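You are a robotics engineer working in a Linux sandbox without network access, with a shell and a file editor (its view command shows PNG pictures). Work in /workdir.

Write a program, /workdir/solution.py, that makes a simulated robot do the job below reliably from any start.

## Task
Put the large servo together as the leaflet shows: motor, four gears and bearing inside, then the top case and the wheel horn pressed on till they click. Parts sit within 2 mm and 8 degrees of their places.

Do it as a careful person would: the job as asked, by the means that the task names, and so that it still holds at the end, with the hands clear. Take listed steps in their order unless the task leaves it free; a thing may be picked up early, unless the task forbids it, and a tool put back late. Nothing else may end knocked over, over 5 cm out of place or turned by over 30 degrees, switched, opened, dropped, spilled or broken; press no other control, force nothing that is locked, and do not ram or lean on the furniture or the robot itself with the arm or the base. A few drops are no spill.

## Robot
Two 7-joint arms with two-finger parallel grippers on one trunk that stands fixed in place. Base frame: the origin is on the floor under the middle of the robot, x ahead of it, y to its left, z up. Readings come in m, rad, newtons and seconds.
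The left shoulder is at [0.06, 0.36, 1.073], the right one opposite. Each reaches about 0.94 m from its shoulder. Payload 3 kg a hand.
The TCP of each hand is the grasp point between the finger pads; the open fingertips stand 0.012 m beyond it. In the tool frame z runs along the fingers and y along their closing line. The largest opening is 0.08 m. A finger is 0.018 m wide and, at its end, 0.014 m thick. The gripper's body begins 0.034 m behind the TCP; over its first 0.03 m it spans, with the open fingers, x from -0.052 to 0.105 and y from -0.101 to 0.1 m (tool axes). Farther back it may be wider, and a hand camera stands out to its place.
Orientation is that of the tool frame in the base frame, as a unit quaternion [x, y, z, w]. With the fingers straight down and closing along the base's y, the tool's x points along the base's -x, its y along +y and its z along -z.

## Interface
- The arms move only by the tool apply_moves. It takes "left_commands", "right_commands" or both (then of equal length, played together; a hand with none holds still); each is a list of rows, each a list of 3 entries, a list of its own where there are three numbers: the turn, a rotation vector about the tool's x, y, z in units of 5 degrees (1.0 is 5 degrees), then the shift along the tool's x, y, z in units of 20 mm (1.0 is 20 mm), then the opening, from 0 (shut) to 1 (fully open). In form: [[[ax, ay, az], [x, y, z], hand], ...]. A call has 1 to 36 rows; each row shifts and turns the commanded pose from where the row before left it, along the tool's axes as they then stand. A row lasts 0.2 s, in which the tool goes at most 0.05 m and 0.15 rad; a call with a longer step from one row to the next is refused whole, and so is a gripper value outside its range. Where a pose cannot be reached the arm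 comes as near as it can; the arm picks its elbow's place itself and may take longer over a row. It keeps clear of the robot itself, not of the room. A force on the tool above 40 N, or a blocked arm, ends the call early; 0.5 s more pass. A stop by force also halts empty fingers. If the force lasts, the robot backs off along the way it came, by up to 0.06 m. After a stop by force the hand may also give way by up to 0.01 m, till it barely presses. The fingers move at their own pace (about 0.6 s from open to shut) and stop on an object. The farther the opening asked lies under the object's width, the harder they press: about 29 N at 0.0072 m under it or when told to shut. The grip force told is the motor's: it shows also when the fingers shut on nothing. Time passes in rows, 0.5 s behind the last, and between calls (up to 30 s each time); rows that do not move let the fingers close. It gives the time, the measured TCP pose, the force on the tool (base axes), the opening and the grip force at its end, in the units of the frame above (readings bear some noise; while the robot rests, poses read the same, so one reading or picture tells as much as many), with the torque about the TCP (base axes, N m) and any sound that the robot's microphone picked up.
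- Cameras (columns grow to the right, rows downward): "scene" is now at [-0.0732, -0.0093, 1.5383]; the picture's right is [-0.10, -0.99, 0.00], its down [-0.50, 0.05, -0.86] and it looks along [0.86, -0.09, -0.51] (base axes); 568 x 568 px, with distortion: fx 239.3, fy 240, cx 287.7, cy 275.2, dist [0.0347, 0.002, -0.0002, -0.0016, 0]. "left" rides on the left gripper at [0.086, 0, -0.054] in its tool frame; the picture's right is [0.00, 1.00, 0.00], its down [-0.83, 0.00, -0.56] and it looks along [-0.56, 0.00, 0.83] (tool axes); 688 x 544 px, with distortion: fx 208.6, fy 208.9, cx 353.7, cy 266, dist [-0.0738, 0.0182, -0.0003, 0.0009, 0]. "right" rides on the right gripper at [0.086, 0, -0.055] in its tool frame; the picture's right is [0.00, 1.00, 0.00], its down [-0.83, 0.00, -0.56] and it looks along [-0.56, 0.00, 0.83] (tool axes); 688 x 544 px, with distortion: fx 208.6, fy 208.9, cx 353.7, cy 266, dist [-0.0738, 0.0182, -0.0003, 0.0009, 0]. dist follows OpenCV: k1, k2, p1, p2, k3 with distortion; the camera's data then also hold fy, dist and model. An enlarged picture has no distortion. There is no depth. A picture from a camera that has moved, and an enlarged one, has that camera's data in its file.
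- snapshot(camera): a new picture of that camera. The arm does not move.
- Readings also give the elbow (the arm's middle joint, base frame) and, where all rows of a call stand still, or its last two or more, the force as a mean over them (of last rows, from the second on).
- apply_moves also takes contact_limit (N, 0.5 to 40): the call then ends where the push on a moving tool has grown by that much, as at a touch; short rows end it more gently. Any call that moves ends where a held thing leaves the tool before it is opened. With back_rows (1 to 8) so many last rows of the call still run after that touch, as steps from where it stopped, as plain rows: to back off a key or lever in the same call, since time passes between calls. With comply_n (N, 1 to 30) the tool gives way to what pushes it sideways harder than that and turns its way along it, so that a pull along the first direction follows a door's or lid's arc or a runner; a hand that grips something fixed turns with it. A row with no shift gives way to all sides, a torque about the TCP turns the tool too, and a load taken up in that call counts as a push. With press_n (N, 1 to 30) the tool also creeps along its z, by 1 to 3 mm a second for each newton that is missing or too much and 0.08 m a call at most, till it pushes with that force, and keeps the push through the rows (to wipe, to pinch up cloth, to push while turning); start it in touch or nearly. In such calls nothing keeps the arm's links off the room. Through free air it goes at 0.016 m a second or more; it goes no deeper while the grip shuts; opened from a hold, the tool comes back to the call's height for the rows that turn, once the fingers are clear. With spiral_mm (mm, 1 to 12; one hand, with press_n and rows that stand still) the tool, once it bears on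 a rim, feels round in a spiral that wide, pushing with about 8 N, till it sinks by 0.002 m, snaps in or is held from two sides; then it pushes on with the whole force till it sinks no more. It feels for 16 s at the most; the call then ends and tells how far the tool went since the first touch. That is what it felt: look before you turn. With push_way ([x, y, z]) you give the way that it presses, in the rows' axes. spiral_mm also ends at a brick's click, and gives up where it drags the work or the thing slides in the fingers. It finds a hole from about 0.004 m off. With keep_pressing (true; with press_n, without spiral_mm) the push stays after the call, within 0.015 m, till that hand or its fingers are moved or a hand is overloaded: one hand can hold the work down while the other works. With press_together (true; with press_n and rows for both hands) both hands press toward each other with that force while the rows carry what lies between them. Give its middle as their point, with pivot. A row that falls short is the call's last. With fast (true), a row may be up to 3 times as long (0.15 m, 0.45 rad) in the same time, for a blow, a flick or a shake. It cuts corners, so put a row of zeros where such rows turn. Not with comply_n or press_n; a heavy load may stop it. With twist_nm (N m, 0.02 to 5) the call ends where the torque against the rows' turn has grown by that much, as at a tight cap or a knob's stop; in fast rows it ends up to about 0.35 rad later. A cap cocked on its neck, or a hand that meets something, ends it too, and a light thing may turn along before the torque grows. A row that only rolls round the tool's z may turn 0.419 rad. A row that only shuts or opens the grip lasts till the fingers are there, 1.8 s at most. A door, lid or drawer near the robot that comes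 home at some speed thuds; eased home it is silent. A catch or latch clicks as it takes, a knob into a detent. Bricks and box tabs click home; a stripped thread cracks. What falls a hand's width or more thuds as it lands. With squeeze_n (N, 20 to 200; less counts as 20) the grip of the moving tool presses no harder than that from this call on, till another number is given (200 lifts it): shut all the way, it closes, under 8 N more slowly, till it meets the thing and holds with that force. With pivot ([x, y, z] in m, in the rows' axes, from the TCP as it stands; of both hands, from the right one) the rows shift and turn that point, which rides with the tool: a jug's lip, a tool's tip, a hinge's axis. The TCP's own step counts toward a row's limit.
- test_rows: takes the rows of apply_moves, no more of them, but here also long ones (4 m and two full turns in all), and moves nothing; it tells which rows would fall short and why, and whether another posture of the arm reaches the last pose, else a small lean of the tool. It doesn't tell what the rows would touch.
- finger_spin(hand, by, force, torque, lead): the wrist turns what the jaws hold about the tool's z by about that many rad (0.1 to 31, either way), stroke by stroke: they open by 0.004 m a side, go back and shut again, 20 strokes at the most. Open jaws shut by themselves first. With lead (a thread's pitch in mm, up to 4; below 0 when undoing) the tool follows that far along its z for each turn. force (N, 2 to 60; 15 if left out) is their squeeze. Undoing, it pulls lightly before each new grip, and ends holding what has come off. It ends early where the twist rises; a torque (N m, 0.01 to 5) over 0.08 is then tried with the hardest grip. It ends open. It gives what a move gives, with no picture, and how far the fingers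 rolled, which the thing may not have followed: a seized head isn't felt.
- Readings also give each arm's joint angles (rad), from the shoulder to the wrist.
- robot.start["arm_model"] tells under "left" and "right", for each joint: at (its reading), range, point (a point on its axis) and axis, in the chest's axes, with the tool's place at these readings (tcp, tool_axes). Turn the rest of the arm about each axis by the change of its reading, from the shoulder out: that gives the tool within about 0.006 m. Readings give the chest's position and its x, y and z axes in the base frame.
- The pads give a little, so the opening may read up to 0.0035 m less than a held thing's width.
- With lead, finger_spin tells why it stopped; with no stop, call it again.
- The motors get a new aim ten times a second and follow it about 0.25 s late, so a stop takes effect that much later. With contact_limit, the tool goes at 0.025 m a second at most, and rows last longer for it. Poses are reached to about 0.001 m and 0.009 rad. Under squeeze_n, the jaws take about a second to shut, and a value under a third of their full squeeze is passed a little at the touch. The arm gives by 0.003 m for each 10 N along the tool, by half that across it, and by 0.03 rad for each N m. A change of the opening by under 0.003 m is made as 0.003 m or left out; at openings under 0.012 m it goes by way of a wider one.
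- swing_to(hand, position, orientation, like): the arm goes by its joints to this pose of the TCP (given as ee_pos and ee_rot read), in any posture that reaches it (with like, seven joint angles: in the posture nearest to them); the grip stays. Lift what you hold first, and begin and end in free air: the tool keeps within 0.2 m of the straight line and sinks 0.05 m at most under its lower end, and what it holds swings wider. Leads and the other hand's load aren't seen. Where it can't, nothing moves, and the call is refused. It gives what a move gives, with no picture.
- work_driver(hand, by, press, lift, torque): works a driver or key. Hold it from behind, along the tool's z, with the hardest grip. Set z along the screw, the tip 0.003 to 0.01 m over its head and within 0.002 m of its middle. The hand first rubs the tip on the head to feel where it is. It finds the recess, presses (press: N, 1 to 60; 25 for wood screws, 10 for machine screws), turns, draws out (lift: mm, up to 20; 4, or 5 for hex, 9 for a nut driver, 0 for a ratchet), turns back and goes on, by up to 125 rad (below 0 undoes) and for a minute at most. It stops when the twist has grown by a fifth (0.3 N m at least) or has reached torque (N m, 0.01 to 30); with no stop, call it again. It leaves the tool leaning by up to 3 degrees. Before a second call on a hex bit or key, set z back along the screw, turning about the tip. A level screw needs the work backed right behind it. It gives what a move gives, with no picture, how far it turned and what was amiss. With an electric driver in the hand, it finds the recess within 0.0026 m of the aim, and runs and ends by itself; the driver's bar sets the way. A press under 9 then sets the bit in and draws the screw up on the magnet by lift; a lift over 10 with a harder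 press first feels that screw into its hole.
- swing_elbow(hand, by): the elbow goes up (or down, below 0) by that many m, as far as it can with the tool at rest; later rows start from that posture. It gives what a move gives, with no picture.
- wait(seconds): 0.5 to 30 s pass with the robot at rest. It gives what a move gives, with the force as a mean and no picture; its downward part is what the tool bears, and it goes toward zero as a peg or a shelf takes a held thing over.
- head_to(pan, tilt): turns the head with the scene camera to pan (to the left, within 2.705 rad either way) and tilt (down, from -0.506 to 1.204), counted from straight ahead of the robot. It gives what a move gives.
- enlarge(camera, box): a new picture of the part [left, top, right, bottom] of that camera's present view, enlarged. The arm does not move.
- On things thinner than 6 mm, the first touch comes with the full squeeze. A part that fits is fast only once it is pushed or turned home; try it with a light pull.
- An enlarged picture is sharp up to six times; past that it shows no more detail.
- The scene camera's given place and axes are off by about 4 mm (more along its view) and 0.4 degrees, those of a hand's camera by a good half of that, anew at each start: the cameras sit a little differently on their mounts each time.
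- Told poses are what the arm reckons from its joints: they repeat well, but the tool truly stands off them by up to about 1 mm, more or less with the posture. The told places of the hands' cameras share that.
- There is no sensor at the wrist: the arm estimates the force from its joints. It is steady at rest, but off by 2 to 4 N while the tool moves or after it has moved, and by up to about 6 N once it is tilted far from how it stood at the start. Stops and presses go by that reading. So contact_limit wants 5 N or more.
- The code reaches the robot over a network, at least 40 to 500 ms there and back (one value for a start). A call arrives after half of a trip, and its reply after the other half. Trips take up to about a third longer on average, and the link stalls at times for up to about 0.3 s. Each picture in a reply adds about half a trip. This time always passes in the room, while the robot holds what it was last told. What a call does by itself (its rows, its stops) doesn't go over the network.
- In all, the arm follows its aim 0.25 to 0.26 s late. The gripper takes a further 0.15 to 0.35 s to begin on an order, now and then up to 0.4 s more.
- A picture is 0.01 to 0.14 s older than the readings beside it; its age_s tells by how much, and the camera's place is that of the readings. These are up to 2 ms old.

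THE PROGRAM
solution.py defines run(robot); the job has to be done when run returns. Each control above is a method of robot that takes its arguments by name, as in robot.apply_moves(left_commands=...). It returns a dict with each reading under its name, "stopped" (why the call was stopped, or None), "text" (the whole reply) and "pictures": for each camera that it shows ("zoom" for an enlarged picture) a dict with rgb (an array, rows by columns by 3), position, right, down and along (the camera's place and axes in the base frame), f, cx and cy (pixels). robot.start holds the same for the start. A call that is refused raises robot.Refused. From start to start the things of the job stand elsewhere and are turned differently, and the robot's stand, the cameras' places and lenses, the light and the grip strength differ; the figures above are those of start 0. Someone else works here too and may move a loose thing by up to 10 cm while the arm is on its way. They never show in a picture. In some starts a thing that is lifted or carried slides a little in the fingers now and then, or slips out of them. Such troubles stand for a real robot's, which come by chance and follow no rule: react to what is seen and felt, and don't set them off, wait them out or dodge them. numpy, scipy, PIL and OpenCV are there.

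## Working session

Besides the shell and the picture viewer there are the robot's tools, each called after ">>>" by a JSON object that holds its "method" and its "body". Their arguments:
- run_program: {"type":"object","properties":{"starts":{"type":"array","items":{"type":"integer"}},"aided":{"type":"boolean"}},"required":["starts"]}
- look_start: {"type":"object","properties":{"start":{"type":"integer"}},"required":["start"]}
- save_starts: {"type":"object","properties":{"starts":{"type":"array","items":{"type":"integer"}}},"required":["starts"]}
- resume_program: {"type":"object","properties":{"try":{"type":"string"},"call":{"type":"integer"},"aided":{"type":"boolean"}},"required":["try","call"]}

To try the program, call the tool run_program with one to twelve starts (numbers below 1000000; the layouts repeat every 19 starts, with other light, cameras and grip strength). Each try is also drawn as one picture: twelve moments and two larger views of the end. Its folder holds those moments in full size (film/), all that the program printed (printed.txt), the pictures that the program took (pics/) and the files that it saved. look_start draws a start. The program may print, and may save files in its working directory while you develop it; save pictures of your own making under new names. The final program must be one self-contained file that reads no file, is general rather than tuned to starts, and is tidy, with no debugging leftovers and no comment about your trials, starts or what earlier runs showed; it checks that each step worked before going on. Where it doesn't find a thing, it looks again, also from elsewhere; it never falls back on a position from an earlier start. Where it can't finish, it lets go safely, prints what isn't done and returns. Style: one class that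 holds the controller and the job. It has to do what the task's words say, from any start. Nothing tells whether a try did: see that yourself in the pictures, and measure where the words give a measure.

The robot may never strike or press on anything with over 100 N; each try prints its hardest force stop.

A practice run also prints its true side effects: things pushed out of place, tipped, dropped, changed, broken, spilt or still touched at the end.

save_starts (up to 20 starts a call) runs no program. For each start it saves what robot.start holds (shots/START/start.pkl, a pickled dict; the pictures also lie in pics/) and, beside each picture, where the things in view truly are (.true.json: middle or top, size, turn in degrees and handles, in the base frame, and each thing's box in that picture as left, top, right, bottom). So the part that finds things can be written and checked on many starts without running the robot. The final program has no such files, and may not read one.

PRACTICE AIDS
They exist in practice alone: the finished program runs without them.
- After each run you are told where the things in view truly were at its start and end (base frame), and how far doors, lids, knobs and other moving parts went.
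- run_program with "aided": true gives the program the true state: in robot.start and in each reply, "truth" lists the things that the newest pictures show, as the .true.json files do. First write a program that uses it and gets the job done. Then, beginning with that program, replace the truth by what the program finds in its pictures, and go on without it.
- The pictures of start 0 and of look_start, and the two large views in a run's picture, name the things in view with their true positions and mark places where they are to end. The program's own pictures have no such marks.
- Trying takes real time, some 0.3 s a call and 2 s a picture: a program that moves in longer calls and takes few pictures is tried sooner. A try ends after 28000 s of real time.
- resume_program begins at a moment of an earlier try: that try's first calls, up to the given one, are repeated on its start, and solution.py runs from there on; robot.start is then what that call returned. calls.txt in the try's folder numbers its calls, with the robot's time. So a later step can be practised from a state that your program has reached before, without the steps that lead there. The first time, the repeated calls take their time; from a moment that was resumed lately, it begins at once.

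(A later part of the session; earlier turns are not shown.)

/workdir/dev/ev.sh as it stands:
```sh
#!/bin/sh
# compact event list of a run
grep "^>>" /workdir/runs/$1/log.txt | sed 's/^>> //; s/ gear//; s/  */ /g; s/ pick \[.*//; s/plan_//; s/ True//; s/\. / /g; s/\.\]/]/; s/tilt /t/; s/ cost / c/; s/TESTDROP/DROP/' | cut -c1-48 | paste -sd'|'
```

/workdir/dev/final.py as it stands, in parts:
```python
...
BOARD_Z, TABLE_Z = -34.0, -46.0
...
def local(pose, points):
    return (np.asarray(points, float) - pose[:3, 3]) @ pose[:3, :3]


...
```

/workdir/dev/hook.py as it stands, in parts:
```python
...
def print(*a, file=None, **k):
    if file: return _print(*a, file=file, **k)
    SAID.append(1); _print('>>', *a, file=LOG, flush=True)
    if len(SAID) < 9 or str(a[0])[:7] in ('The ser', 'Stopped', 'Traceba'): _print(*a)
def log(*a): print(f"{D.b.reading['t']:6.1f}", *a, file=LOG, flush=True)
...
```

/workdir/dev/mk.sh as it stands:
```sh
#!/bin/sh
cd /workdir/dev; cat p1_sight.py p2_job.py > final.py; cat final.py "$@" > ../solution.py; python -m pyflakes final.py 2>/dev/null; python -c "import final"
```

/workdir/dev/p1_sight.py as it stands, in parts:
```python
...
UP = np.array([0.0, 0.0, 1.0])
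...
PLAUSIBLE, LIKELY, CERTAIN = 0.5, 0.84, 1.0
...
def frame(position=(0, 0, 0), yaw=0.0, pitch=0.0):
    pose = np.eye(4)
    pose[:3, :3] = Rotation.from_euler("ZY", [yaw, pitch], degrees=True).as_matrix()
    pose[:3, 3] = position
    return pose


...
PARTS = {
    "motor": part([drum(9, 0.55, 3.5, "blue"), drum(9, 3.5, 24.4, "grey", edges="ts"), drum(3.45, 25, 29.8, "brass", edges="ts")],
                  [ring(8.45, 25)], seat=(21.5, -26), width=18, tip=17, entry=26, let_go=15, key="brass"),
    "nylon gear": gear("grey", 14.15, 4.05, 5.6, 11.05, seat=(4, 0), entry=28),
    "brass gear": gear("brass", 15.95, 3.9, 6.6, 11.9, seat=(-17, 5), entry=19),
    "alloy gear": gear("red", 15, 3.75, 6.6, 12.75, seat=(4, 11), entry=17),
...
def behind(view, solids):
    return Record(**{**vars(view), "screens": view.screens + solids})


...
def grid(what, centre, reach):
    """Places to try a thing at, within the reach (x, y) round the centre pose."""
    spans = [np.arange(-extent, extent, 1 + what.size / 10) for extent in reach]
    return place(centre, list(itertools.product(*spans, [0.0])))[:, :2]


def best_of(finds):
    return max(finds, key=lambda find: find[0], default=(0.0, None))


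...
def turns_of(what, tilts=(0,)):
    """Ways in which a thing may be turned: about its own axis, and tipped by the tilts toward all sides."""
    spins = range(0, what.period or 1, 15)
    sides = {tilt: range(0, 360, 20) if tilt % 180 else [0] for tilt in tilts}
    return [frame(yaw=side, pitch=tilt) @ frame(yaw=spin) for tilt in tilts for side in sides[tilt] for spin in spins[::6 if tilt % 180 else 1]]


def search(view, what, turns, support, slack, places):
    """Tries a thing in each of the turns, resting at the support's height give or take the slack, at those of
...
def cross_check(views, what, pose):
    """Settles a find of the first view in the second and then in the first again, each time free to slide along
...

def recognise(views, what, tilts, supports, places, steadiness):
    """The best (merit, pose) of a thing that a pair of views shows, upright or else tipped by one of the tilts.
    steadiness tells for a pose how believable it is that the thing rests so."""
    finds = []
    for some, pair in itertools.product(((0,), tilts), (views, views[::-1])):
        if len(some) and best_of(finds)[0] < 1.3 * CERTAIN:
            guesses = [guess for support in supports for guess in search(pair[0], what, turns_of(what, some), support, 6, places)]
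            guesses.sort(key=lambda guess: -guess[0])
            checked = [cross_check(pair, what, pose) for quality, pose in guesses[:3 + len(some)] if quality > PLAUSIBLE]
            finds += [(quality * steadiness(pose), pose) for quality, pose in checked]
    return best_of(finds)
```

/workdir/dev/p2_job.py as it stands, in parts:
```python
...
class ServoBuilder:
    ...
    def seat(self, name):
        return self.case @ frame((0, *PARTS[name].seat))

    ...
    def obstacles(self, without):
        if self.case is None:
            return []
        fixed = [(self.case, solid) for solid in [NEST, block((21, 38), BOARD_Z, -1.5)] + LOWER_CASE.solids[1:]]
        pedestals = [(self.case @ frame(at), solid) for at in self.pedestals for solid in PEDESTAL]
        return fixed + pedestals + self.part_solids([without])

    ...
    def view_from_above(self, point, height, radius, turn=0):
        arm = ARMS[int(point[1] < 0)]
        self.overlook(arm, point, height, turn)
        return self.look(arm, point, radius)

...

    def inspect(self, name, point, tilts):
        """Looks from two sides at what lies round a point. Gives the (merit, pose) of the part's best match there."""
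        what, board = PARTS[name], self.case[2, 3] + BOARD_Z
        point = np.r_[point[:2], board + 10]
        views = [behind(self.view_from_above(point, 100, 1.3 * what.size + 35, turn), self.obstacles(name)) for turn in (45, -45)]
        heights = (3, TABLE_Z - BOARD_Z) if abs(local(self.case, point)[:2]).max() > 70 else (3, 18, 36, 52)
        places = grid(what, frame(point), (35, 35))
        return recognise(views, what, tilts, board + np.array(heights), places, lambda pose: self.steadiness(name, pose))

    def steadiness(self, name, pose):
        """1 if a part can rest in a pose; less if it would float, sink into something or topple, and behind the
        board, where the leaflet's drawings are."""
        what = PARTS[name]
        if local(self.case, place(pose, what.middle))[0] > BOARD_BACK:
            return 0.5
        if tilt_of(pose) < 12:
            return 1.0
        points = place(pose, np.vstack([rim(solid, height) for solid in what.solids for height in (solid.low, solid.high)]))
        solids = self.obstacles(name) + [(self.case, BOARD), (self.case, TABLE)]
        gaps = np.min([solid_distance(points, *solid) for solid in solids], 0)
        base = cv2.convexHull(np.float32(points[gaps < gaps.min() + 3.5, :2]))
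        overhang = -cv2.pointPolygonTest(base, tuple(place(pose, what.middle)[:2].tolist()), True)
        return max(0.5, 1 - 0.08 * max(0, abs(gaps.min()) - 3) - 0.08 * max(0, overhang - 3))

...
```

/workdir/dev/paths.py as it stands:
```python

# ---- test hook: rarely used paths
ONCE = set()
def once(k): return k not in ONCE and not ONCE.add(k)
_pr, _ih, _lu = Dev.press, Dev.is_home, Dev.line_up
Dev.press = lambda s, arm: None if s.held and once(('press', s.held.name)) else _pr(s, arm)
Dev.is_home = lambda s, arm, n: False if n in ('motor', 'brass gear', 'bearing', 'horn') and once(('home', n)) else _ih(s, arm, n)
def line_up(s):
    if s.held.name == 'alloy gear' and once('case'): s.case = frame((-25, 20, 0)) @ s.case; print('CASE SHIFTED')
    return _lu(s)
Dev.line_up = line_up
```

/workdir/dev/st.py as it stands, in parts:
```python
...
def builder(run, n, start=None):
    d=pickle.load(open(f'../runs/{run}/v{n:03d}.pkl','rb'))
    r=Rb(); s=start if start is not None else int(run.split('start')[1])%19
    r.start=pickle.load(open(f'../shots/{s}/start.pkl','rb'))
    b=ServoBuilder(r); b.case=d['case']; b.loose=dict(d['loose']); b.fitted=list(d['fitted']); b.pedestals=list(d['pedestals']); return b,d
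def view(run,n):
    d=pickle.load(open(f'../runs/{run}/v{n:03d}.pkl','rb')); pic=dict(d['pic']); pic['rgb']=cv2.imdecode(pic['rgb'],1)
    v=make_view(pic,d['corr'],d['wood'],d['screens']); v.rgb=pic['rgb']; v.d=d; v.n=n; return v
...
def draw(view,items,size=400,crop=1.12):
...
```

>>> {"method": "run_program", "body": {"starts": [20]}}

```text
start 20: the program ran to its end; ended at 834 s after 365 calls; force stops 0; side effects: none; picture: runs/025_start20/film.png
truly, at the start (base frame, m): servo motor middle [0.87, 0.022, 0.767], turned 62.0 degrees; nylon gear middle [0.815, 0.225, 0.766], turned -90.0 degrees; brass gear middle [0.705, 0.14, 0.766], turned -90.0 degrees; alloy gear middle [0.815, 0.135, 0.767], turned -90.0 degrees; output gear middle [0.705, 0.23, 0.774], turned -90.0 degrees; ball bearing middle [0.705, -0.105, 0.764], turned -90.0 degrees; servo top case middle [0.619, -0.183, 0.77], turned 80.0 degrees; wheel horn middle [0.708, -0.263, 0.759], turned 92.0 degrees; gear grease jar middle [0.64, 0.37, 0.769], turned -90.0 degrees; canopy polish bottle middle [0.715, 0.37, 0.789], turned -90.0 degrees; folded teal t-shirt middle [0.688, -0.435, 0.771], turned -89.0 degrees; bearing oil bottle middle [0.79, 0.37, 0.78], turned -90.0 degrees; folded teal t-shirt middle [0.697, -0.442, 0.75], turned -91.0 degrees; red towel middle [0.73, 0.537, 0.763], its own corners [[0.682, 0.52, 0.745], [0.672, 0.455, 0.746], [0.792, 0.552, 0.745], [0.777, 0.639, 0.752]], 21% lying open
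truly, at the end (base frame, m): nylon gear middle [0.776, 0.014, 0.791], turned 176.0 degrees; brass gear middle [0.775, -0.007, 0.797], turned -128.0 degrees; alloy gear middle [0.775, 0.015, 0.803], turned -159.0 degrees; output gear middle [0.776, -0.006, 0.817], turned -172.0 degrees; ball bearing middle [0.776, -0.006, 0.814], turned -59.0 degrees; servo top case middle [0.619, -0.183, 0.77], turned 80.0 degrees; wheel horn middle [0.708, -0.263, 0.759], turned 92.0 degrees; gear grease jar middle [0.64, 0.37, 0.769], turned -90.0 degrees; folded teal t-shirt middle [0.688, -0.435, 0.771], turned -89.0 degrees; canopy polish bottle middle [0.715, 0.37, 0.789], turned -90.0 degrees; folded teal t-shirt middle [0.697, -0.442, 0.75], turned -91.0 degrees; red towel middle [0.73, 0.537, 0.763], its own corners [[0.682, 0.52, 0.745], [0.672, 0.455, 0.746], [0.792, 0.552, 0.745], [0.777, 0.639, 0.752]], 21% lying open; bearing oil bottle middle [0.79, 0.37, 0.78], turned -90.0 degrees; caddy middle [0.745, 0.535, 0.756], turned -90.0 degrees
127 pick motor False left cost 23 pick [869.  23. 784. -40. -34.] put [776
160 seek motor True [817. -50. 752.] tilt 0
264 seek motor True [775.  30. 761.] tilt 1
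381 spiral brass gear
400 seek brass gear True [776.  -7. 791.] tilt 0
CASE SHIFTED
505 spiral output gear
812 seek bearing False False
Stopped: the bearing was not found. Not fitted: bearing, top case, horn.
```

```bash
cd /workdir/dev; ./ev.sh 025_start20; grep "sight_seated [a-z ]* -\?[0-9.]* (\|slide_in" ../runs/025_start20/log.txt | tail -7 | cut -c1-45 | paste -sd' ' | sed 's/  */ /g'
```

```text
127 pick motor False left c23|160 seek motor [817 -50 752] t0|264 seek motor [775 30 761] t1|381 spiral brass|400 seek brass [776 -7 791] t0|CASE SHIFTED|505 spiral output|812 seek bearing False False|Stopped: the bearing was not found Not fitted: b
 381.3 slide_in brass gear short 0.6359357605 409.5 sight_seated brass gear -0.15367226937 446.1 slide_in alloy gear short 0.2784180727 453.3 sight_seated alloy gear 0.063034474126 506.0 slide_in output gear short 2.092026346 513.1 sight_seated output gear -0.2126662035 549.9 slide_in bearing short 0.5480970955067
```

```bash
cd /workdir/dev; python - <<'E'
s=open('p1_sight.py').read()
a=s.index('def recognise(')
s=s[:a]+'''def recognise(views, what, hunches, tilts, supports, places, steadiness):
    """The best (merit, pose) of a thing that a pair of views shows: near one of the poses given as hunches, upright
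    at one of the places, or else tipped by one of the tilts. steadiness tells how believable a pose is."""
    finds = [cross_check(views, what, pose) for pose in hunches]
    for some, pair in itertools.product(((0,), tilts), (views, views[::-1])):
        if len(some) and best_of(finds)[0] < 1.3 * CERTAIN:
            guesses = [guess for support in supports for guess in search(pair[0], what, turns_of(what, some), support, 6, places)]
            guesses.sort(key=lambda guess: -guess[0])
            checked = [cross_check(pair, what, pose) for quality, pose in guesses[:3 + len(some)] if quality > PLAUSIBLE]
            finds += [(quality * steadiness(pose), pose) for quality, pose in checked]
    return best_of(finds)
'''
open('p1_sight.py','w').write(s)
s=open('p2_job.py').read()
s=s.replace('''        places = grid(what, frame(point), (35, 35))
        return recognise(views, what, tilts, board + np.array(heights), places, lambda pose: self.steadiness(name, pose))
''','''        places, seat = grid(what, frame(point), (35, 35)), self.seat(name)
        hunches = [seat @ frame(z * UP) for z in range(0, what.entry, 4) if np.linalg.norm((point - seat[:3, 3])[:2]) < 35]
        return recognise(views, what, hunches, tilts, board + np.array(heights), places, lambda pose: self.steadiness(name, pose))
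''')
open('p2_job.py','w').write(s)
E
./mk.sh hook.py paths.py; python - <<'E'
from st import *
import re
run='025_start20'
for l in open(f'../runs/{run}/log.txt'):
    m=re.search(r'inspect v(\d+) (bearing|brass gear|motor) \[ *([\d.]+) +(-?[\d.]+)',l)
    if m and abs(float(m[3])-775)<20 and abs(float(m[4])-10)<30:
        n=int(m[1]); b,d=builder(run,n); out=[]
        for name in list(PARTS)[len(b.fitted):][:2]:
            V=[behind(view(run,k),b.obstacles(name)) for k in (n-1,n)]; w=PARTS[name]
            q,p=best_of(cross_check(V,w,b.seat(name)@frame(z*UP)) for z in range(0,w.entry,4)); out.append(f"{name} {q:.2f} {(p-b.seat(name))[:3,3].round(1)}")
        print(n,out)
im=cv2.imread(f'../runs/{run}/film.png'); print(im.shape)
v=view(run,n); cv2.imwrite('/tmp/a.png',draw(v,[],360,0))
E
```

```text
28 ['motor 1.05 [ 1.2 -1.7 -1. ]', 'nylon gear 0.35 [-8.2 13.  13.1]']
31 ['motor 1.37 [-0.1 -1.8  1.2]', 'nylon gear 0.46 [-20.1  -8.5  19.2]']
49 ['brass gear 1.44 [0.1 0.  0.5]', 'alloy gear 0.17 [ 5.4  8.1 -5.5]']
75 ['bearing 1.10 [-0.3 -1.4  1.5]', 'top case 0.17 [ 5.3  6.  -7.7]']
78 ['bearing 0.00 [ 0.7 -0.7  0.6]', 'top case 0.16 [ -0.4 -11.9  -0. ]']
(1000, 1280, 3)
```

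View /tmp/a.png

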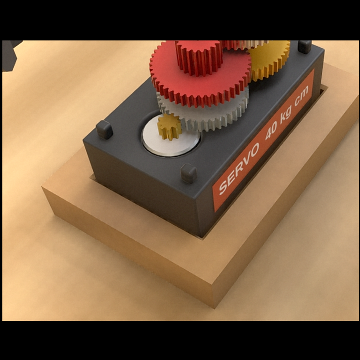

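```bash
cd /workdir/dev; python - <<'E'
s=open('p2_job.py').read()
a,b=s.index('    def inspect('),s.index('    def steadiness(')
s=s[:a]+'''    def inspect(self, name, point, tilts):
        """Looks from two sides at what lies round a point. Gives the (merit, pose) of the part's best match there."""
        what, seat, board = PARTS[name], self.seat(name), self.case[2, 3] + BOARD_Z
        by_the_case = abs(local(self.case, point)[:2]).max() < 70
        supports = board + np.array((3, 18, 36, 52) if by_the_case else (3, TABLE_Z - BOARD_Z))
        point, radius = np.r_[point[:2], supports.mean() + 12], 1.3 * what.size + 35 + 10 * by_the_case
        views = [behind(self.view_from_above(point, board + 110 - point[2], radius, turn), self.obstacles(name)) for turn in (45, -45)]
        hunches = [seat @ frame(z * UP) for z in range(0, what.entry, 4) if np.linalg.norm((point - seat[:3, 3])[:2]) < 35]
        places = grid(what, frame(point), (35, 35))
        return recognise(views, what, hunches, tilts, supports, places, lambda pose: self.steadiness(name, pose))

'''+s[b:]
open('p2_job.py','w').write(s)
E
sed -i "s/frame((-25, 20, 0))/frame((-45, 40, 0))/; s/('motor', 'brass gear', 'bearing', 'horn')/('bearing', 'top case', 'horn')/" paths.py; ./mk.sh hook.py paths.py
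```

```text
(no output)
```

>>> {"method": "run_program", "body": {"starts": [22]}}

```text
start 22: the program ran to its end; ended at 639 s after 347 calls; force stops 0; side effects: none; picture: runs/026_start22/film.png
truly, at the start (base frame, m): servo motor middle [0.83, -0.144, 0.767], turned -131.0 degrees; nylon gear middle [0.815, 0.225, 0.766], turned -90.0 degrees; brass gear middle [0.705, 0.14, 0.766], turned -90.0 degrees; alloy gear middle [0.815, 0.135, 0.767], turned -90.0 degrees; output gear middle [0.705, 0.23, 0.774], turned -90.0 degrees; ball bearing middle [0.705, -0.105, 0.764], turned -90.0 degrees; servo top case middle [0.808, -0.254, 0.77], turned -62.0 degrees; wheel horn middle [0.625, -0.23, 0.759], turned -53.0 degrees; folded teal t-shirt middle [0.688, -0.435, 0.771], turned -89.0 degrees; gear grease jar middle [0.64, 0.37, 0.769], turned -90.0 degrees; canopy polish bottle middle [0.715, 0.37, 0.789], turned -90.0 degrees; folded teal t-shirt middle [0.697, -0.442, 0.75], turned -91.0 degrees; lower servo case middle [0.775, 0.01, 0.783], turned -90.0 degrees; bearing oil bottle middle [0.79, 0.37, 0.78], turned -90.0 degrees; servo building board middle [0.755, 0.01, 0.754], turned -90.0 degrees
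truly, at the end (base frame, m): servo motor middle [0.775, 0.031, 0.775], turned -70.0 degrees; nylon gear middle [0.776, 0.014, 0.791], turned 174.0 degrees; brass gear middle [0.776, -0.007, 0.797], turned -129.0 degrees; alloy gear middle [0.776, 0.014, 0.803], turned -159.0 degrees; output gear middle [0.776, -0.007, 0.817], turned -61.0 degrees; ball bearing middle [0.776, -0.007, 0.814], turned -60.0 degrees; servo top case middle [0.775, 0.01, 0.804], turned -90.0 degrees; wheel horn middle [0.776, -0.007, 0.83], turned -45.0 degrees; gear grease jar middle [0.64, 0.37, 0.769], turned -90.0 degrees; folded teal t-shirt middle [0.688, -0.435, 0.771], turned -89.0 degrees; canopy polish bottle middle [0.715, 0.37, 0.789], turned -90.0 degrees; folded teal t-shirt middle [0.697, -0.442, 0.75], turned -91.0 degrees; red towel middle [0.73, 0.537, 0.763], its own corners [[0.682, 0.52, 0.745], [0.672, 0.455, 0.746], [0.792, 0.552, 0.745], [0.777, 0.639, 0.752]], 21% lying open; bearing oil bottle middle [0.79, 0.37, 0.78], turned -90.0 degrees; caddy middle [0.745, 0.535, 0.756], turned -90.0 degrees
213 spiral nylon gear
253 spiral brass gear
CASE SHIFTED
290 spiral alloy gear
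318 LOST output gear [715. 201. 796.] False
326 seek output gear True [704. 221. 759.] tilt 32
439 seek bearing True [775.  -8. 812.] tilt 0
506 seek top case True [777.   9. 787.] tilt 0
The servo is assembled.
```

```bash
cd /workdir/dev; ./ev.sh 026_start22; grep "sight_seated [a-z ]* -\?[0-9.]* (\|slide_in" ../runs/026_start22/log.txt | tail -7 | cut -c1-45 | paste -sd' ' | sed 's/  */ /g'
```

```text
213 spiral nylon|253 spiral brass|CASE SHIFTED|290 spiral alloy|318 LOST output [715 201 796] False|326 seek output [704 221 759] t32|439 seek bearing [775 -8 812] t0|506 seek top case [777 9 787] t0|532 press_with_fingertips top case|554 LOST horn [ 704 -114 797] False|564 seek horn [ 693 -129 753] t0|613 seek horn [776 -6 825] t0|620 sight_seated horn 2.2967471700823126|635 press_with_fingertips horn|The servo is assembled.
 392.3 sight_seated output gear -0.1320255220 427.1 slide_in bearing short 0.5664768563193 452.6 sight_seated bearing 0.512779722021491 487.5 slide_in top case short 1.022837390147 518.6 sight_seated top case 0.23613126438965 599.7 slide_in horn short 2.064926755040915 619.8 sight_seated horn 2.2967471700823126 (
```

```bash
cd /workdir/dev; cat mk.sh; ./mk.sh; wc final.py; sed -n 1,420p final.py
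```

```text
#!/bin/sh
cd /workdir/dev; cat p1_sight.py p2_job.py > final.py; cat final.py "$@" > ../solution.py; python -m pyflakes final.py 2>/dev/null; python -c "import final"
 1171  7503 63056 final.py
"""Puts the large servo together: motor, four gears and bearing, then top case and wheel horn.

Lengths are in mm and angles in degrees. A pose is a 4 x 4 matrix in the base frame. A part's own frame
lies in the middle of its foot, the lower case's in the middle of its deck, with y along its length.
Things are found by matching their edges and colours in enlarged pictures of the hand cameras.
"""
import itertools
from types import SimpleNamespace as Record

import cv2
import numpy as np
from scipy.spatial.transform import Rotation

UP = np.array([0.0, 0.0, 1.0])
ARMS = ("left", "right")
SIDE = {"left": 1, "right": -1}
WORK_AREA = np.array([760.0, 0.0, 780.0])
BOARD_Z, TABLE_Z = -34.0, -46.0
PEDESTAL_HEIGHT = 8.0
CARRY_GAP = 17.0
STRAY_REACH = 100.0
# Merits of a match: worth a closer look, good enough if nothing better shows, and beyond doubt.
PLAUSIBLE, LIKELY, CERTAIN = 0.5, 0.84, 1.0
# Hues as (log red/green, log blue/green), counted from the hue of the board's wood.
HUES = {"wood": (0, 0), "grey": (-0.19, 0.31), "brass": (0.06, -0.55), "red": (0.9, 0.24),
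        "orange": (0.42, -0.05), "blue": (-0.55, 0.8), "teal": (-1.1, 0.35)}
# Dull is bare metal, which may show grey or mirror the board.
PAINTS = (*HUES, "black", "dull")


# ---------------------------------------------------------------- geometry

def frame(position=(0, 0, 0), yaw=0.0, pitch=0.0):
    pose = np.eye(4)
    pose[:3, :3] = Rotation.from_euler("ZY", [yaw, pitch], degrees=True).as_matrix()
    pose[:3, 3] = position
    return pose


def place(pose, points):
    return np.asarray(points, float) @ pose[:3, :3].T + pose[:3, 3]


def local(pose, points):
    return (np.asarray(points, float) - pose[:3, 3]) @ pose[:3, :3]


def yaw_of(pose):
    return np.degrees(np.arctan2(pose[1, 0] - pose[0, 1], pose[0, 0] + pose[1, 1]))


def angle_between(one, other):
    return np.degrees(np.arccos(np.clip(one @ other, -1, 1)))


def tilt_of(pose):
    return angle_between(pose[:3, 2], UP)


def wrap(angle, period=360.0):
    return (angle + period / 2) % period - period / 2


def unit(vectors):
    return vectors / (np.linalg.norm(vectors, axis=-1, keepdims=True) + 1e-9)


def varied(pose, twists, pivot):
    """The pose shifted (first three columns) and turned about a point of its own (last three), in base axes."""
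    poses = np.tile(pose, (len(twists), 1, 1))
    turns, middle = Rotation.from_rotvec(twists[:, 3:], degrees=True), place(pose, pivot)
    poses[:, :3, :3] = turns.as_matrix() @ pose[:3, :3]
    poses[:, :3, 3] = middle + turns.apply(pose[:3, 3] - middle) + twists[:, :3]
    return poses


def freedoms(shifts, turns=(0, 0, 0), axes=np.eye(4)):
    """Twists along and about the axes of a pose, each as long as the doubt there."""
    twists = np.diag([*shifts, *turns]) @ np.kron(np.eye(2), axes[:3, :3].T)
    return twists[twists.any(1)]


# ---------------------------------------------------------------- solids

def drum(radius, low, high, paint=None, at=(0, 0), edges="tsb"):
    """An upright cylinder; edges says which of top rim, sides and bottom rim show as edges."""
    return Record(at=np.array([*at, 0.0]), half=np.zeros(2), radius=radius, low=low, high=high, paint=paint, edges=edges)


def block(half, low, high, paint=None, at=(0, 0), edges="tsb"):
    return Record(at=np.array([*at, 0.0]), half=np.array(half, float), radius=0.0, low=low, high=high, paint=paint, edges=edges)


def ring(radius, height, at=(0, 0)):
    turn = np.linspace(0, 2 * np.pi, int(9 + 2 * radius))
    radius = radius * (1 + turn[1] ** 2 / 12)
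    return np.c_[at[0] + radius * np.cos(turn), at[1] + radius * np.sin(turn), np.full(len(turn), height)]


def rim(solid, height):
    if solid.radius:
        return ring(solid.radius, height, solid.at[:2])
    return solid.at + np.c_[solid.half * [(1, 1), (-1, 1), (-1, -1), (1, -1), (1, 1)], np.full(5, height)]


def strokes(line, length=3.5):
    """Cuts a polyline into short strokes: an array of (start, end) pairs."""
    line = np.asarray(line, float)
    walked = np.r_[0, np.cumsum(np.linalg.norm(np.diff(line, axis=0), axis=1) // length + 1)]
    points = np.stack([np.interp(np.arange(walked[-1] + 1), walked, column) for column in line.T], 1)
    return np.stack([points[:-1], points[1:]], 1)


def side_lines(solid, eye):
    """The upright edges of a block, or the outline of a drum's side as seen from eye."""
    corners = rim(solid, 0)[:4]
    if solid.radius:
        x, y, _ = eye - solid.at
        turns = np.arctan2(y, x) + np.array([1, -1]) * np.arccos(min(1, solid.radius / np.hypot(x, y)))
        corners = solid.at + solid.radius * np.c_[np.cos(turns), np.sin(turns), np.zeros(2)]
    return [strokes([corner + solid.low * UP, corner + solid.high * UP]) for corner in corners]


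def surface_points(solid, step):
    """Points on a solid's top, bottom and sides."""
    spans = [np.linspace(-reach, reach, int(2 * reach / step) + 4)[1:-1] for reach in solid.half + solid.radius]
    grid = np.array(list(itertools.product(*spans, [0.0])))
    grid = solid.at + (grid[np.linalg.norm(grid, axis=1) < 0.9 * solid.radius] if solid.radius else grid)
    heights = np.linspace(solid.low, solid.high, int((solid.high - solid.low) / step) + 3)[1:-1]
    return grid + solid.high * UP, grid + solid.low * UP, np.vstack([strokes(rim(solid, z), step).mean(1) for z in heights])


def solid_distance(points, pose, solid, any_height=False):
    x, y, z = (local(pose, points) - solid.at).T
    dx, dy = abs(x) - solid.half[0], abs(y) - solid.half[1]
    flat = np.hypot(np.maximum(dx, 0), np.maximum(dy, 0)) + np.minimum(np.maximum(dx, dy), 0) - solid.radius
    if any_height:
        return flat
    tall = np.maximum(solid.low - z, z - solid.high)
    return np.hypot(np.maximum(flat, 0), np.maximum(tall, 0)) + np.minimum(np.maximum(flat, tall), 0)


def hidden(points, eye, solids, grow):
    """Which of the points are hidden from eye by the (pose, solid) pairs, each grown by so much."""
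    blocked = np.zeros(len(points), bool)
    for pose, solid in solids:
        start, way = local(pose, points) - solid.at, (eye - points) @ pose[:3, :3] + 1e-9
        half = solid.half + solid.radius + grow
        one, other = (np.r_[-half, solid.low - grow] - start) / way, (np.r_[half, solid.high + grow] - start) / way
        enter, leave = np.minimum(one, other).max(1), np.maximum(one, other).min(1)
        if solid.radius:
            square = (way[:, :2] ** 2).sum(1)
            middle = -(start * way)[:, :2].sum(1) / square
            chord = np.sqrt(np.maximum(middle ** 2 - ((start[:, :2] ** 2).sum(1) - half[0] ** 2) / square, 0))
            enter, leave = np.maximum(enter, middle - chord), np.minimum(leave, middle + chord)
        blocked |= np.maximum(enter, 0) < np.minimum(leave, 1)
    return blocked


# ---------------------------------------------------------------- the things of the job

def thing(solids, lines=(), spots=(), **facts):
    """How a thing looks: its solids, further lines on it and further (paint, points) pairs."""
    lines, spots = list(lines), list(spots)
    for solid in solids:
        lines += [rim(solid, height) for key, height in (("t", solid.high), ("b", solid.low)) if key in solid.edges]
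        if solid.paint:
            top, bottom, side = surface_points(solid, max(2.5, (solid.half + solid.radius).max() / 4))
            mirrors_the_board = solid.paint == "grey"
            spots.append((solid.paint, np.vstack([top, bottom] if mirrors_the_board else [top, bottom, side])))
    lines = np.concatenate([strokes(line) for line in lines])
    low, high = lines.reshape(-1, 3).min(0), lines.reshape(-1, 3).max(0)
    size, key = np.linalg.norm(high - low) / 3, facts.pop("key", None)
    return Record(solids=solids, lines=lines, middle=(low + high) / 2, size=size, key=key or spots[-1][0], key_reach=size * (1.2 if key else 0.5),
                  spots=np.vstack([points for _, points in spots]),
                  paints=np.concatenate([[PAINTS.index(paint)] * len(points) for paint, points in spots]), **facts)


def part(solids, lines=(), spots=(), **facts):
    """seat: (y, z) of the foot in the case; width: of what the jaws take; tip: height of the fingertips over the
    foot; entry and let_go: heights over the seat where the part starts to slide in and where it is released;
    period: the turn after which it looks the same, 0 if any turn will do; tips_over: the largest tilt that can
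    be told from the others; sure: the merit that confirms it at a known place."""
    usual = dict(sure=0.8, let_go=0, period=0, tips_over=180, clicks=False, on_peg=False)
    return thing(solids, lines, spots, **{**usual, **facts})


def gear(paint, disc, thickness, pinion, height, **facts):
    solids = [drum(disc, 0, thickness, paint), drum(pinion, thickness, height, paint, edges="ts")]
    return part(solids, [ring(1.7, height), ring(1.7, 0)], width=2 * pinion - 1, tip=5, on_peg=True, **facts)


def pads(opening):
    """The black finger pads in the tool frame."""
    outline = [[(-8.46, 2, -5.47), (-8.46, 8.07, -5.47), (8.75, 8.07, -5.5)], [(8.75, 9.32, -5.5), (8.25, 9.52, 10.12), (8.25, 2, 10.12)]]
    spots = [(x, y, z) for y in (2, 4.5, 7) for x, z in ((-7, -5.5), (0, -5.5), (8.5, 0), (8.3, 9))]
    lines, spots = ([(np.array(points) + [0, opening / 2, 0]) * [1, side, 1] for side in (1, -1)] for points in (outline, spots))
    return thing([], np.concatenate(lines), [("black", np.vstack(spots))])


CORNERS = np.array([(1, 1), (-1, 1), (-1, -1), (1, -1)])
HORN_DOTS = [ring(0.97, 13, radius * np.array([np.cos(turn), np.sin(turn)])) for radius in (9, 13.5) for turn in np.arange(8) * np.pi / 4]
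PARTS = {
    "motor": part([drum(9, 0.55, 3.5, "blue"), drum(9, 3.5, 24.4, "grey", edges="ts"), drum(3.45, 25, 29.8, "brass", edges="ts")],
                  [ring(8.45, 25)], seat=(21.5, -26), width=18, tip=17, entry=26, let_go=15, key="brass"),
    "nylon gear": gear("grey", 14.15, 4.05, 5.6, 11.05, seat=(4, 0), entry=28),
    "brass gear": gear("brass", 15.95, 3.9, 6.6, 11.9, seat=(-17, 5), entry=19),
    "alloy gear": gear("red", 15, 3.75, 6.6, 12.75, seat=(4, 11), entry=17),
    "output gear": part([drum(14.95, 0, 6.05, "dull"), drum(5.5, 6.05, 6.6, edges="b"), drum(3.95, 6.6, 27.2, edges="ts")],
                        [ring(3.3, 28.05)], seat=(-17, 17), width=8, tip=12, entry=7, on_peg=True, key="grey"),
    "bearing": part([drum(7.85, 0.45, 6.4)], [ring(radius, face) for radius in (6.5, 5.4) for face in (-0.25, 7.1)],
                    [(paint, ring(radius, face)) for paint, radius in (("grey", 7.1), ("blue", 5.95)) for face in (-0.2, 7.05)],
                    seat=(-17, 24.5), width=15.5, tip=1.3, entry=21, sure=0.6, on_peg=True, tips_over=90),
    "top case": part([block((20.95, 38.1), 0, 35.6, "blue")],
                     [ring(10, 36.1, (0, -17)), ring(4.6, 36.1, (0, -17))] + [ring(1.6, 36.1, at) for at in CORNERS * (16.3, 33.2)],
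                     [("grey", ring(7.5, 36.1, (0, -17)))], seat=(0, 0), width=42, tip=16, entry=24, period=360, clicks=True),
    "horn": part([drum(8.1, 0.1, 8.4, "orange", edges="sb"), drum(17, 8.4, 12.15, "orange", edges="sb"), drum(16.2, 12.15, 13, edges="t")],
                 HORN_DOTS + [ring(3.1, 13.6)], seat=(-17, 37), width=34, tip=3, entry=8, period=45, clicks=True),
}
LABEL = [(-21.28, y, z) for y, z in ((30.26, -2.87), (-30.26, -2.87), (-30.26, -16.4), (30.26, -16.4), (30.26, -2.87))]
LOWER_CASE = thing([block((20.93, 38), -17.8, -0.8, "black", edges="ts"), drum(3.5, -0.8, 4.2, "brass", (0, -17)),
                    drum(1.52, -0.8, 26.9, at=(0, 4.1), edges="ts"), drum(1.52, 4.2, 22.9, at=(0, -17), edges="ts")]
                   + [block((1.75, 1.75), -0.8, 4.05, at=at, edges="ts") for at in CORNERS * (15.6, 32.8)],
                   [LABEL, ring(9.7, -1, (0, 21.5))], [("orange", [(-21.3, y, z) for y in range(-27, 28, 6) for z in (-4.8, -14.3)])],
                   period=360, sure=0.64, key="black")
SHAFT_TIP = thing([drum(3.95, 0, 7.2, edges="ts")], [ring(3.3, 8.05)], [("dull", ring(1.5, 8.05))])
NEST = block((31, 48), BOARD_Z, -18)
BOARD = block((145, 300), TABLE_Z, BOARD_Z, at=(-20, 0))
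BOARD_BACK = BOARD.at[0] + BOARD.half[0] + 6
TABLE = block((900, 900), TABLE_Z - 200, TABLE_Z)
PEDESTAL = [drum(6.5, -PEDESTAL_HEIGHT, 0), drum(3.5, 0, 5)]


# ---------------------------------------------------------------- pictures

def tones_of(rgb):
    """Brightness and two hue channels, all logarithmic."""
    light = np.log(rgb.astype(np.float32) + 8)
    return np.dstack([light.mean(2), light[..., 0] - light[..., 1], light[..., 2] - light[..., 1]])


def make_view(picture, correction, wood, screens):
    """An enlarged picture made ready for matching; screens are the solids known to stand in the way."""
    tones = tones_of(picture["rgb"]) - np.float32(wood)
    smooth = cv2.GaussianBlur(tones, (0, 0), 1.0)
    gaps = np.stack([np.hypot(smooth[..., 1] - red, smooth[..., 2] - blue) for red, blue in HUES.values()])
    shares = np.exp((gaps.min(0) - gaps) / 0.06)
    shares /= shares.sum(0)
    black = shares[PAINTS.index("grey")] * np.clip((-0.25 - smooth[..., 0]) / 0.25, 0, 1)
    dull = shares[PAINTS.index("grey")] + shares[PAINTS.index("wood")] - 0.7 * black
    return Record(eye=1000 * np.array(picture["position"]) + correction, axes=np.array([picture[key] for key in ("right", "down", "along")]),
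                  focal=picture["f"], centre=np.array([picture["cx"], picture["cy"]]), tones=tones, blurs={1.0: smooth},
                  paints=np.float32([*shares, black, dull]), screens=list(screens))


def behind(view, solids):
    return Record(**{**vars(view), "screens": view.screens + solids})


def project(view, points):
    ahead = (points - view.eye) @ view.axes.T
    return view.centre + view.focal * ahead[..., :2] / np.maximum(ahead[..., 2:], 1)


def in_picture(view, points):
    pixels = project(view, points)
    return ((pixels > 2) & (pixels < np.array(view.tones.shape[1::-1]) - 3)).all(-1)


def sample(image, pixels):
    return cv2.remap(image, np.float32(pixels), None, cv2.INTER_LINEAR, borderMode=cv2.BORDER_REPLICATE)


def seen_of(view, what, pose):
    """The strokes and painted spots of a thing that show in a view, in the thing's own frame."""
    eye = local(pose, view.eye)
    lines = np.concatenate([what.lines] + [line for solid in what.solids if "s" in solid.edges for line in side_lines(solid, eye)])
    points = place(pose, np.vstack([lines.mean(1), what.spots]))
    facing = ~hidden(points, view.eye, [(pose, solid) for solid in what.solids], -0.25)
    shows = facing & in_picture(view, points) & ~hidden(points, view.eye, view.screens, 0.7)
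    drawn, lit = np.split(shows, [len(lines)])
    mirrors_the_board = (what.paints == PAINTS.index("grey")) & (tilt_of(pose) > 30)
    paints = np.where(mirrors_the_board, PAINTS.index("dull"), what.paints)
    return Record(lines=lines[drawn], spots=what.spots[lit], paints=paints[lit], share=shows.sum() / max(1, facing.sum()))


def likeness(view, seen, poses, softness):
    """For many poses at once: how strong the edges along the seen strokes are, and how well the paints agree."""
    def pixels(points):
        return np.float32(project(view, points @ poses[:, :3, :3].transpose(0, 2, 1) + poses[:, None, :3, 3]))

    if len(seen.lines) < 6:
        return np.zeros((2, len(poses)))
    scale = view.focal / max(20, (poses[:, :3, 3].mean(0) - view.eye) @ view.axes[2])
    sigma = max(1.0, round(2 * softness * scale) / 2)
    if sigma not in view.blurs:
        view.blurs[sigma] = cv2.GaussianBlur(view.tones, (0, 0), sigma)
    start, end, tones = pixels(seen.lines[:, 0]), pixels(seen.lines[:, 1]), view.blurs[sigma]
    way = (end - start).mean(0)
    across = np.float32(unit(way)[:, ::-1] * [sigma, -sigma])
    stops = [start + share * (end - start) for share in (0.17, 0.5, 0.83)]
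    step = sum(sample(tones, stop + across) - sample(tones, stop - across) for stop in stops) / 3
    strength = np.sqrt(step ** 2 @ np.float32([1, 2, 2]))
    lengths = np.linalg.norm(way, axis=1) + 1e-6
    parallel = (unit(way) @ unit(way).T) ** 8 @ lengths
    edges = np.average(strength / (strength + 0.12), 1, lengths / (parallel + 0.03 * lengths.sum()))
    kinds, counts = np.unique(seen.paints, return_counts=True)
    if not len(kinds):
        return np.array([edges, np.full(len(poses), 0.5)])
    agreements = [sample(view.paints[kind], pixels(seen.spots[seen.paints == kind])).mean(1) for kind in kinds]
    return np.array([edges, np.average(np.sqrt(agreements), 0, np.sqrt(counts)) ** 2])


def settle(view, what, pose, doubts, softness=(0.6, 0.25, 0.12)):
    """Moves a pose along the given twists to where it matches the view best, by ever narrower random trials."""
    random, size = np.random.default_rng(0), len(doubts)
    mean, spread, count = np.zeros(size), 1.3 * np.eye(size), 600 * size
    found, best = pose, np.zeros((1, size))
    for soft in softness:
        for turn in range(6):
            if turn < 2:
                seen = seen_of(view, what, found)
            trials = np.vstack([best[-size:], mean + random.standard_normal((count, size)) @ spread.T])
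            marks = [1, 0.5 * soft] @ likeness(view, seen, varied(pose, trials @ doubts, what.middle), soft) - 0.002 * (trials ** 2).sum(1)
            best, weights = trials[np.argsort(marks)[-8 * size:]], np.arange(8 * size) ** 2 + 1.0
            mean, count = np.average(best, 0, weights), 60 * size
            spread = np.linalg.cholesky(1.5 * np.atleast_2d(np.cov(best.T, aweights=weights)) + 1e-6 * np.eye(size))
            found = varied(pose, mean[None] @ doubts, what.middle)[0]
        spread = np.linalg.cholesky(4 * spread @ spread.T + 0.02 * np.eye(size))
    return found


def merits(view, what, pose):
    beside = np.c_[ring(2, 0) @ view.axes, np.zeros((13, 3))]
    edges, paints = likeness(view, seen_of(view, what, pose), varied(pose, np.vstack([np.zeros(6), beside]), what.middle), 0.2)
    return edges[0], edges[0] - edges[1:].mean(), paints[0]


def merit(view, what, pose):
    """How surely a thing stands at a pose: its edges must stand out from those beside them, and its paints agree."""
    edges, contrast, paints = merits(view, what, pose)
    return (edges + 2 * contrast) * min(1, 0.4 + paints)


def open_merit(view, what, pose):
    """The merit, lowered where much of the thing would be hidden."""
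    return merit(view, what, pose) * min(1, 1.1 * seen_of(view, what, pose).share ** 0.5)


def locate(view, what, pose, doubts_for, spreads):
    """The best match of a thing near a pose, sought with each of the spreads in turn. None if none convinces."""
    finds, expected = [], seen_of(view, what, pose).share + 1e-9
    for spread in spreads:
        found = settle(view, what, pose, doubts_for(spread), (1.2, 0.6, 0.25, 0.12)[(spread < 2) + (spread < 5):])
        shown = min(1, 1.25 * seen_of(view, what, found).share / expected)
        finds.append((merit(view, what, found) * shown - 0.015 * spread, found))
    quality, found = best_of(finds)
    return found if quality > what.sure else None


def grid(what, centre, reach):
    """Places to try a thing at, within the reach (x, y) round the centre pose."""
    spans = [np.arange(-extent, extent, 1 + what.size / 10) for extent in reach]
    return place(centre, list(itertools.product(*spans, [0.0])))[:, :2]


def best_of(finds):
    return max(finds, key=lambda find: find[0], default=(0.0, None))


def leads_of(what, finds):
    return [(quality, place(pose, what.middle)) for quality, pose in finds]


def turn_doubts(what, tilt):
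    return tilt, tilt, max(tilt, 5 * bool(what.period))


def turns_of(what, tilts=(0,)):
    """Ways in which a thing may be turned: about its own axis, and tipped by the tilts toward all sides."""
    spins = range(0, what.period or 1, 15)
    sides = {tilt: range(0, 360, 20) if tilt % 180 else [0] for tilt in tilts}
    return [frame(yaw=side, pitch=tilt) @ frame(yaw=spin) for tilt in tilts for side in sides[tilt] for spin in spins[::6 if tilt % 180 else 1]]


def search(view, what, turns, support, slack, places):
    """Tries a thing in each of the turns, resting at the support's height give or take the slack, at those of
    the places (x, y) that have its key paint near. Gives the (merit, pose) pairs of the best few."""
    middles = np.c_[places, np.full(len(places), support + what.size / 2)]
    middles = middles[np.all([in_picture(view, middles + edge) for edge in ring(what.size, 0)[::4]], 0)]
    middles = middles[~hidden(middles, view.eye, view.screens, 2.0)]
    apart = cv2.distanceTransform(np.uint8(view.paints[PAINTS.index(what.key)] < 0.6), cv2.DIST_L2, 3)
    columns, rows = project(view, middles).astype(int).T
    middles = middles[apart[rows, columns] * ((middles - view.eye) @ view.axes[2]) / view.focal < what.key_reach]
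    cells, guesses = np.unique(middles // (20 + what.size), axis=0, return_inverse=True)[1].ravel(), []
    for cell, turn in itertools.product(np.unique(cells), turns):
        poses = np.tile(turn, ((cells == cell).sum(), 1, 1))
        poses[:, :2, 3] = (middles[cells == cell] - place(turn, what.middle))[:, :2]
        poses[:, 2, 3] = support - place(turn, what.lines[:, 0])[:, 2].min()
        seen = seen_of(view, what, frame(poses[:, :3, 3].mean(0)) @ turn)
        marks = [1, 0.6] @ likeness(view, seen, poses, 0.6 + 0.02 * what.size)
        guesses.append((marks.max() * seen.share ** 0.25, poses[marks.argmax()]))
    guesses.sort(key=lambda guess: -guess[0])
    tumbled = any(turn[2, 2] < 0.99 for turn in turns)
    finds = []
    for _, pose in guesses[:3 + len(turns) // 10]:
        depth = np.r_[slack * unit(pose[:3, 3] - view.eye), 0, 0, 0]
        pose = settle(view, what, pose, np.vstack([freedoms((1.5, 1.5, 0), turn_doubts(what, 10 * tumbled)), depth]), (0.8, 0.4, 0.2))
        finds.append((open_merit(view, what, pose), pose))
    return finds


def clutter(view, points):
    """For each of the points, how strongly the view shows corners there that no known solid accounts for."""
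    corners = sum(cv2.cornerMinEigenVal(np.ascontiguousarray(view.blurs[1.0][..., channel]), 15) for channel in range(3))
    marks = np.sqrt(np.maximum(sample(corners, project(view, points)[:, None])[:, 0], 0))
    return marks * in_picture(view, points) * ~hidden(points, view.eye, view.screens, 9.0)


def cross_check(views, what, pose):
```

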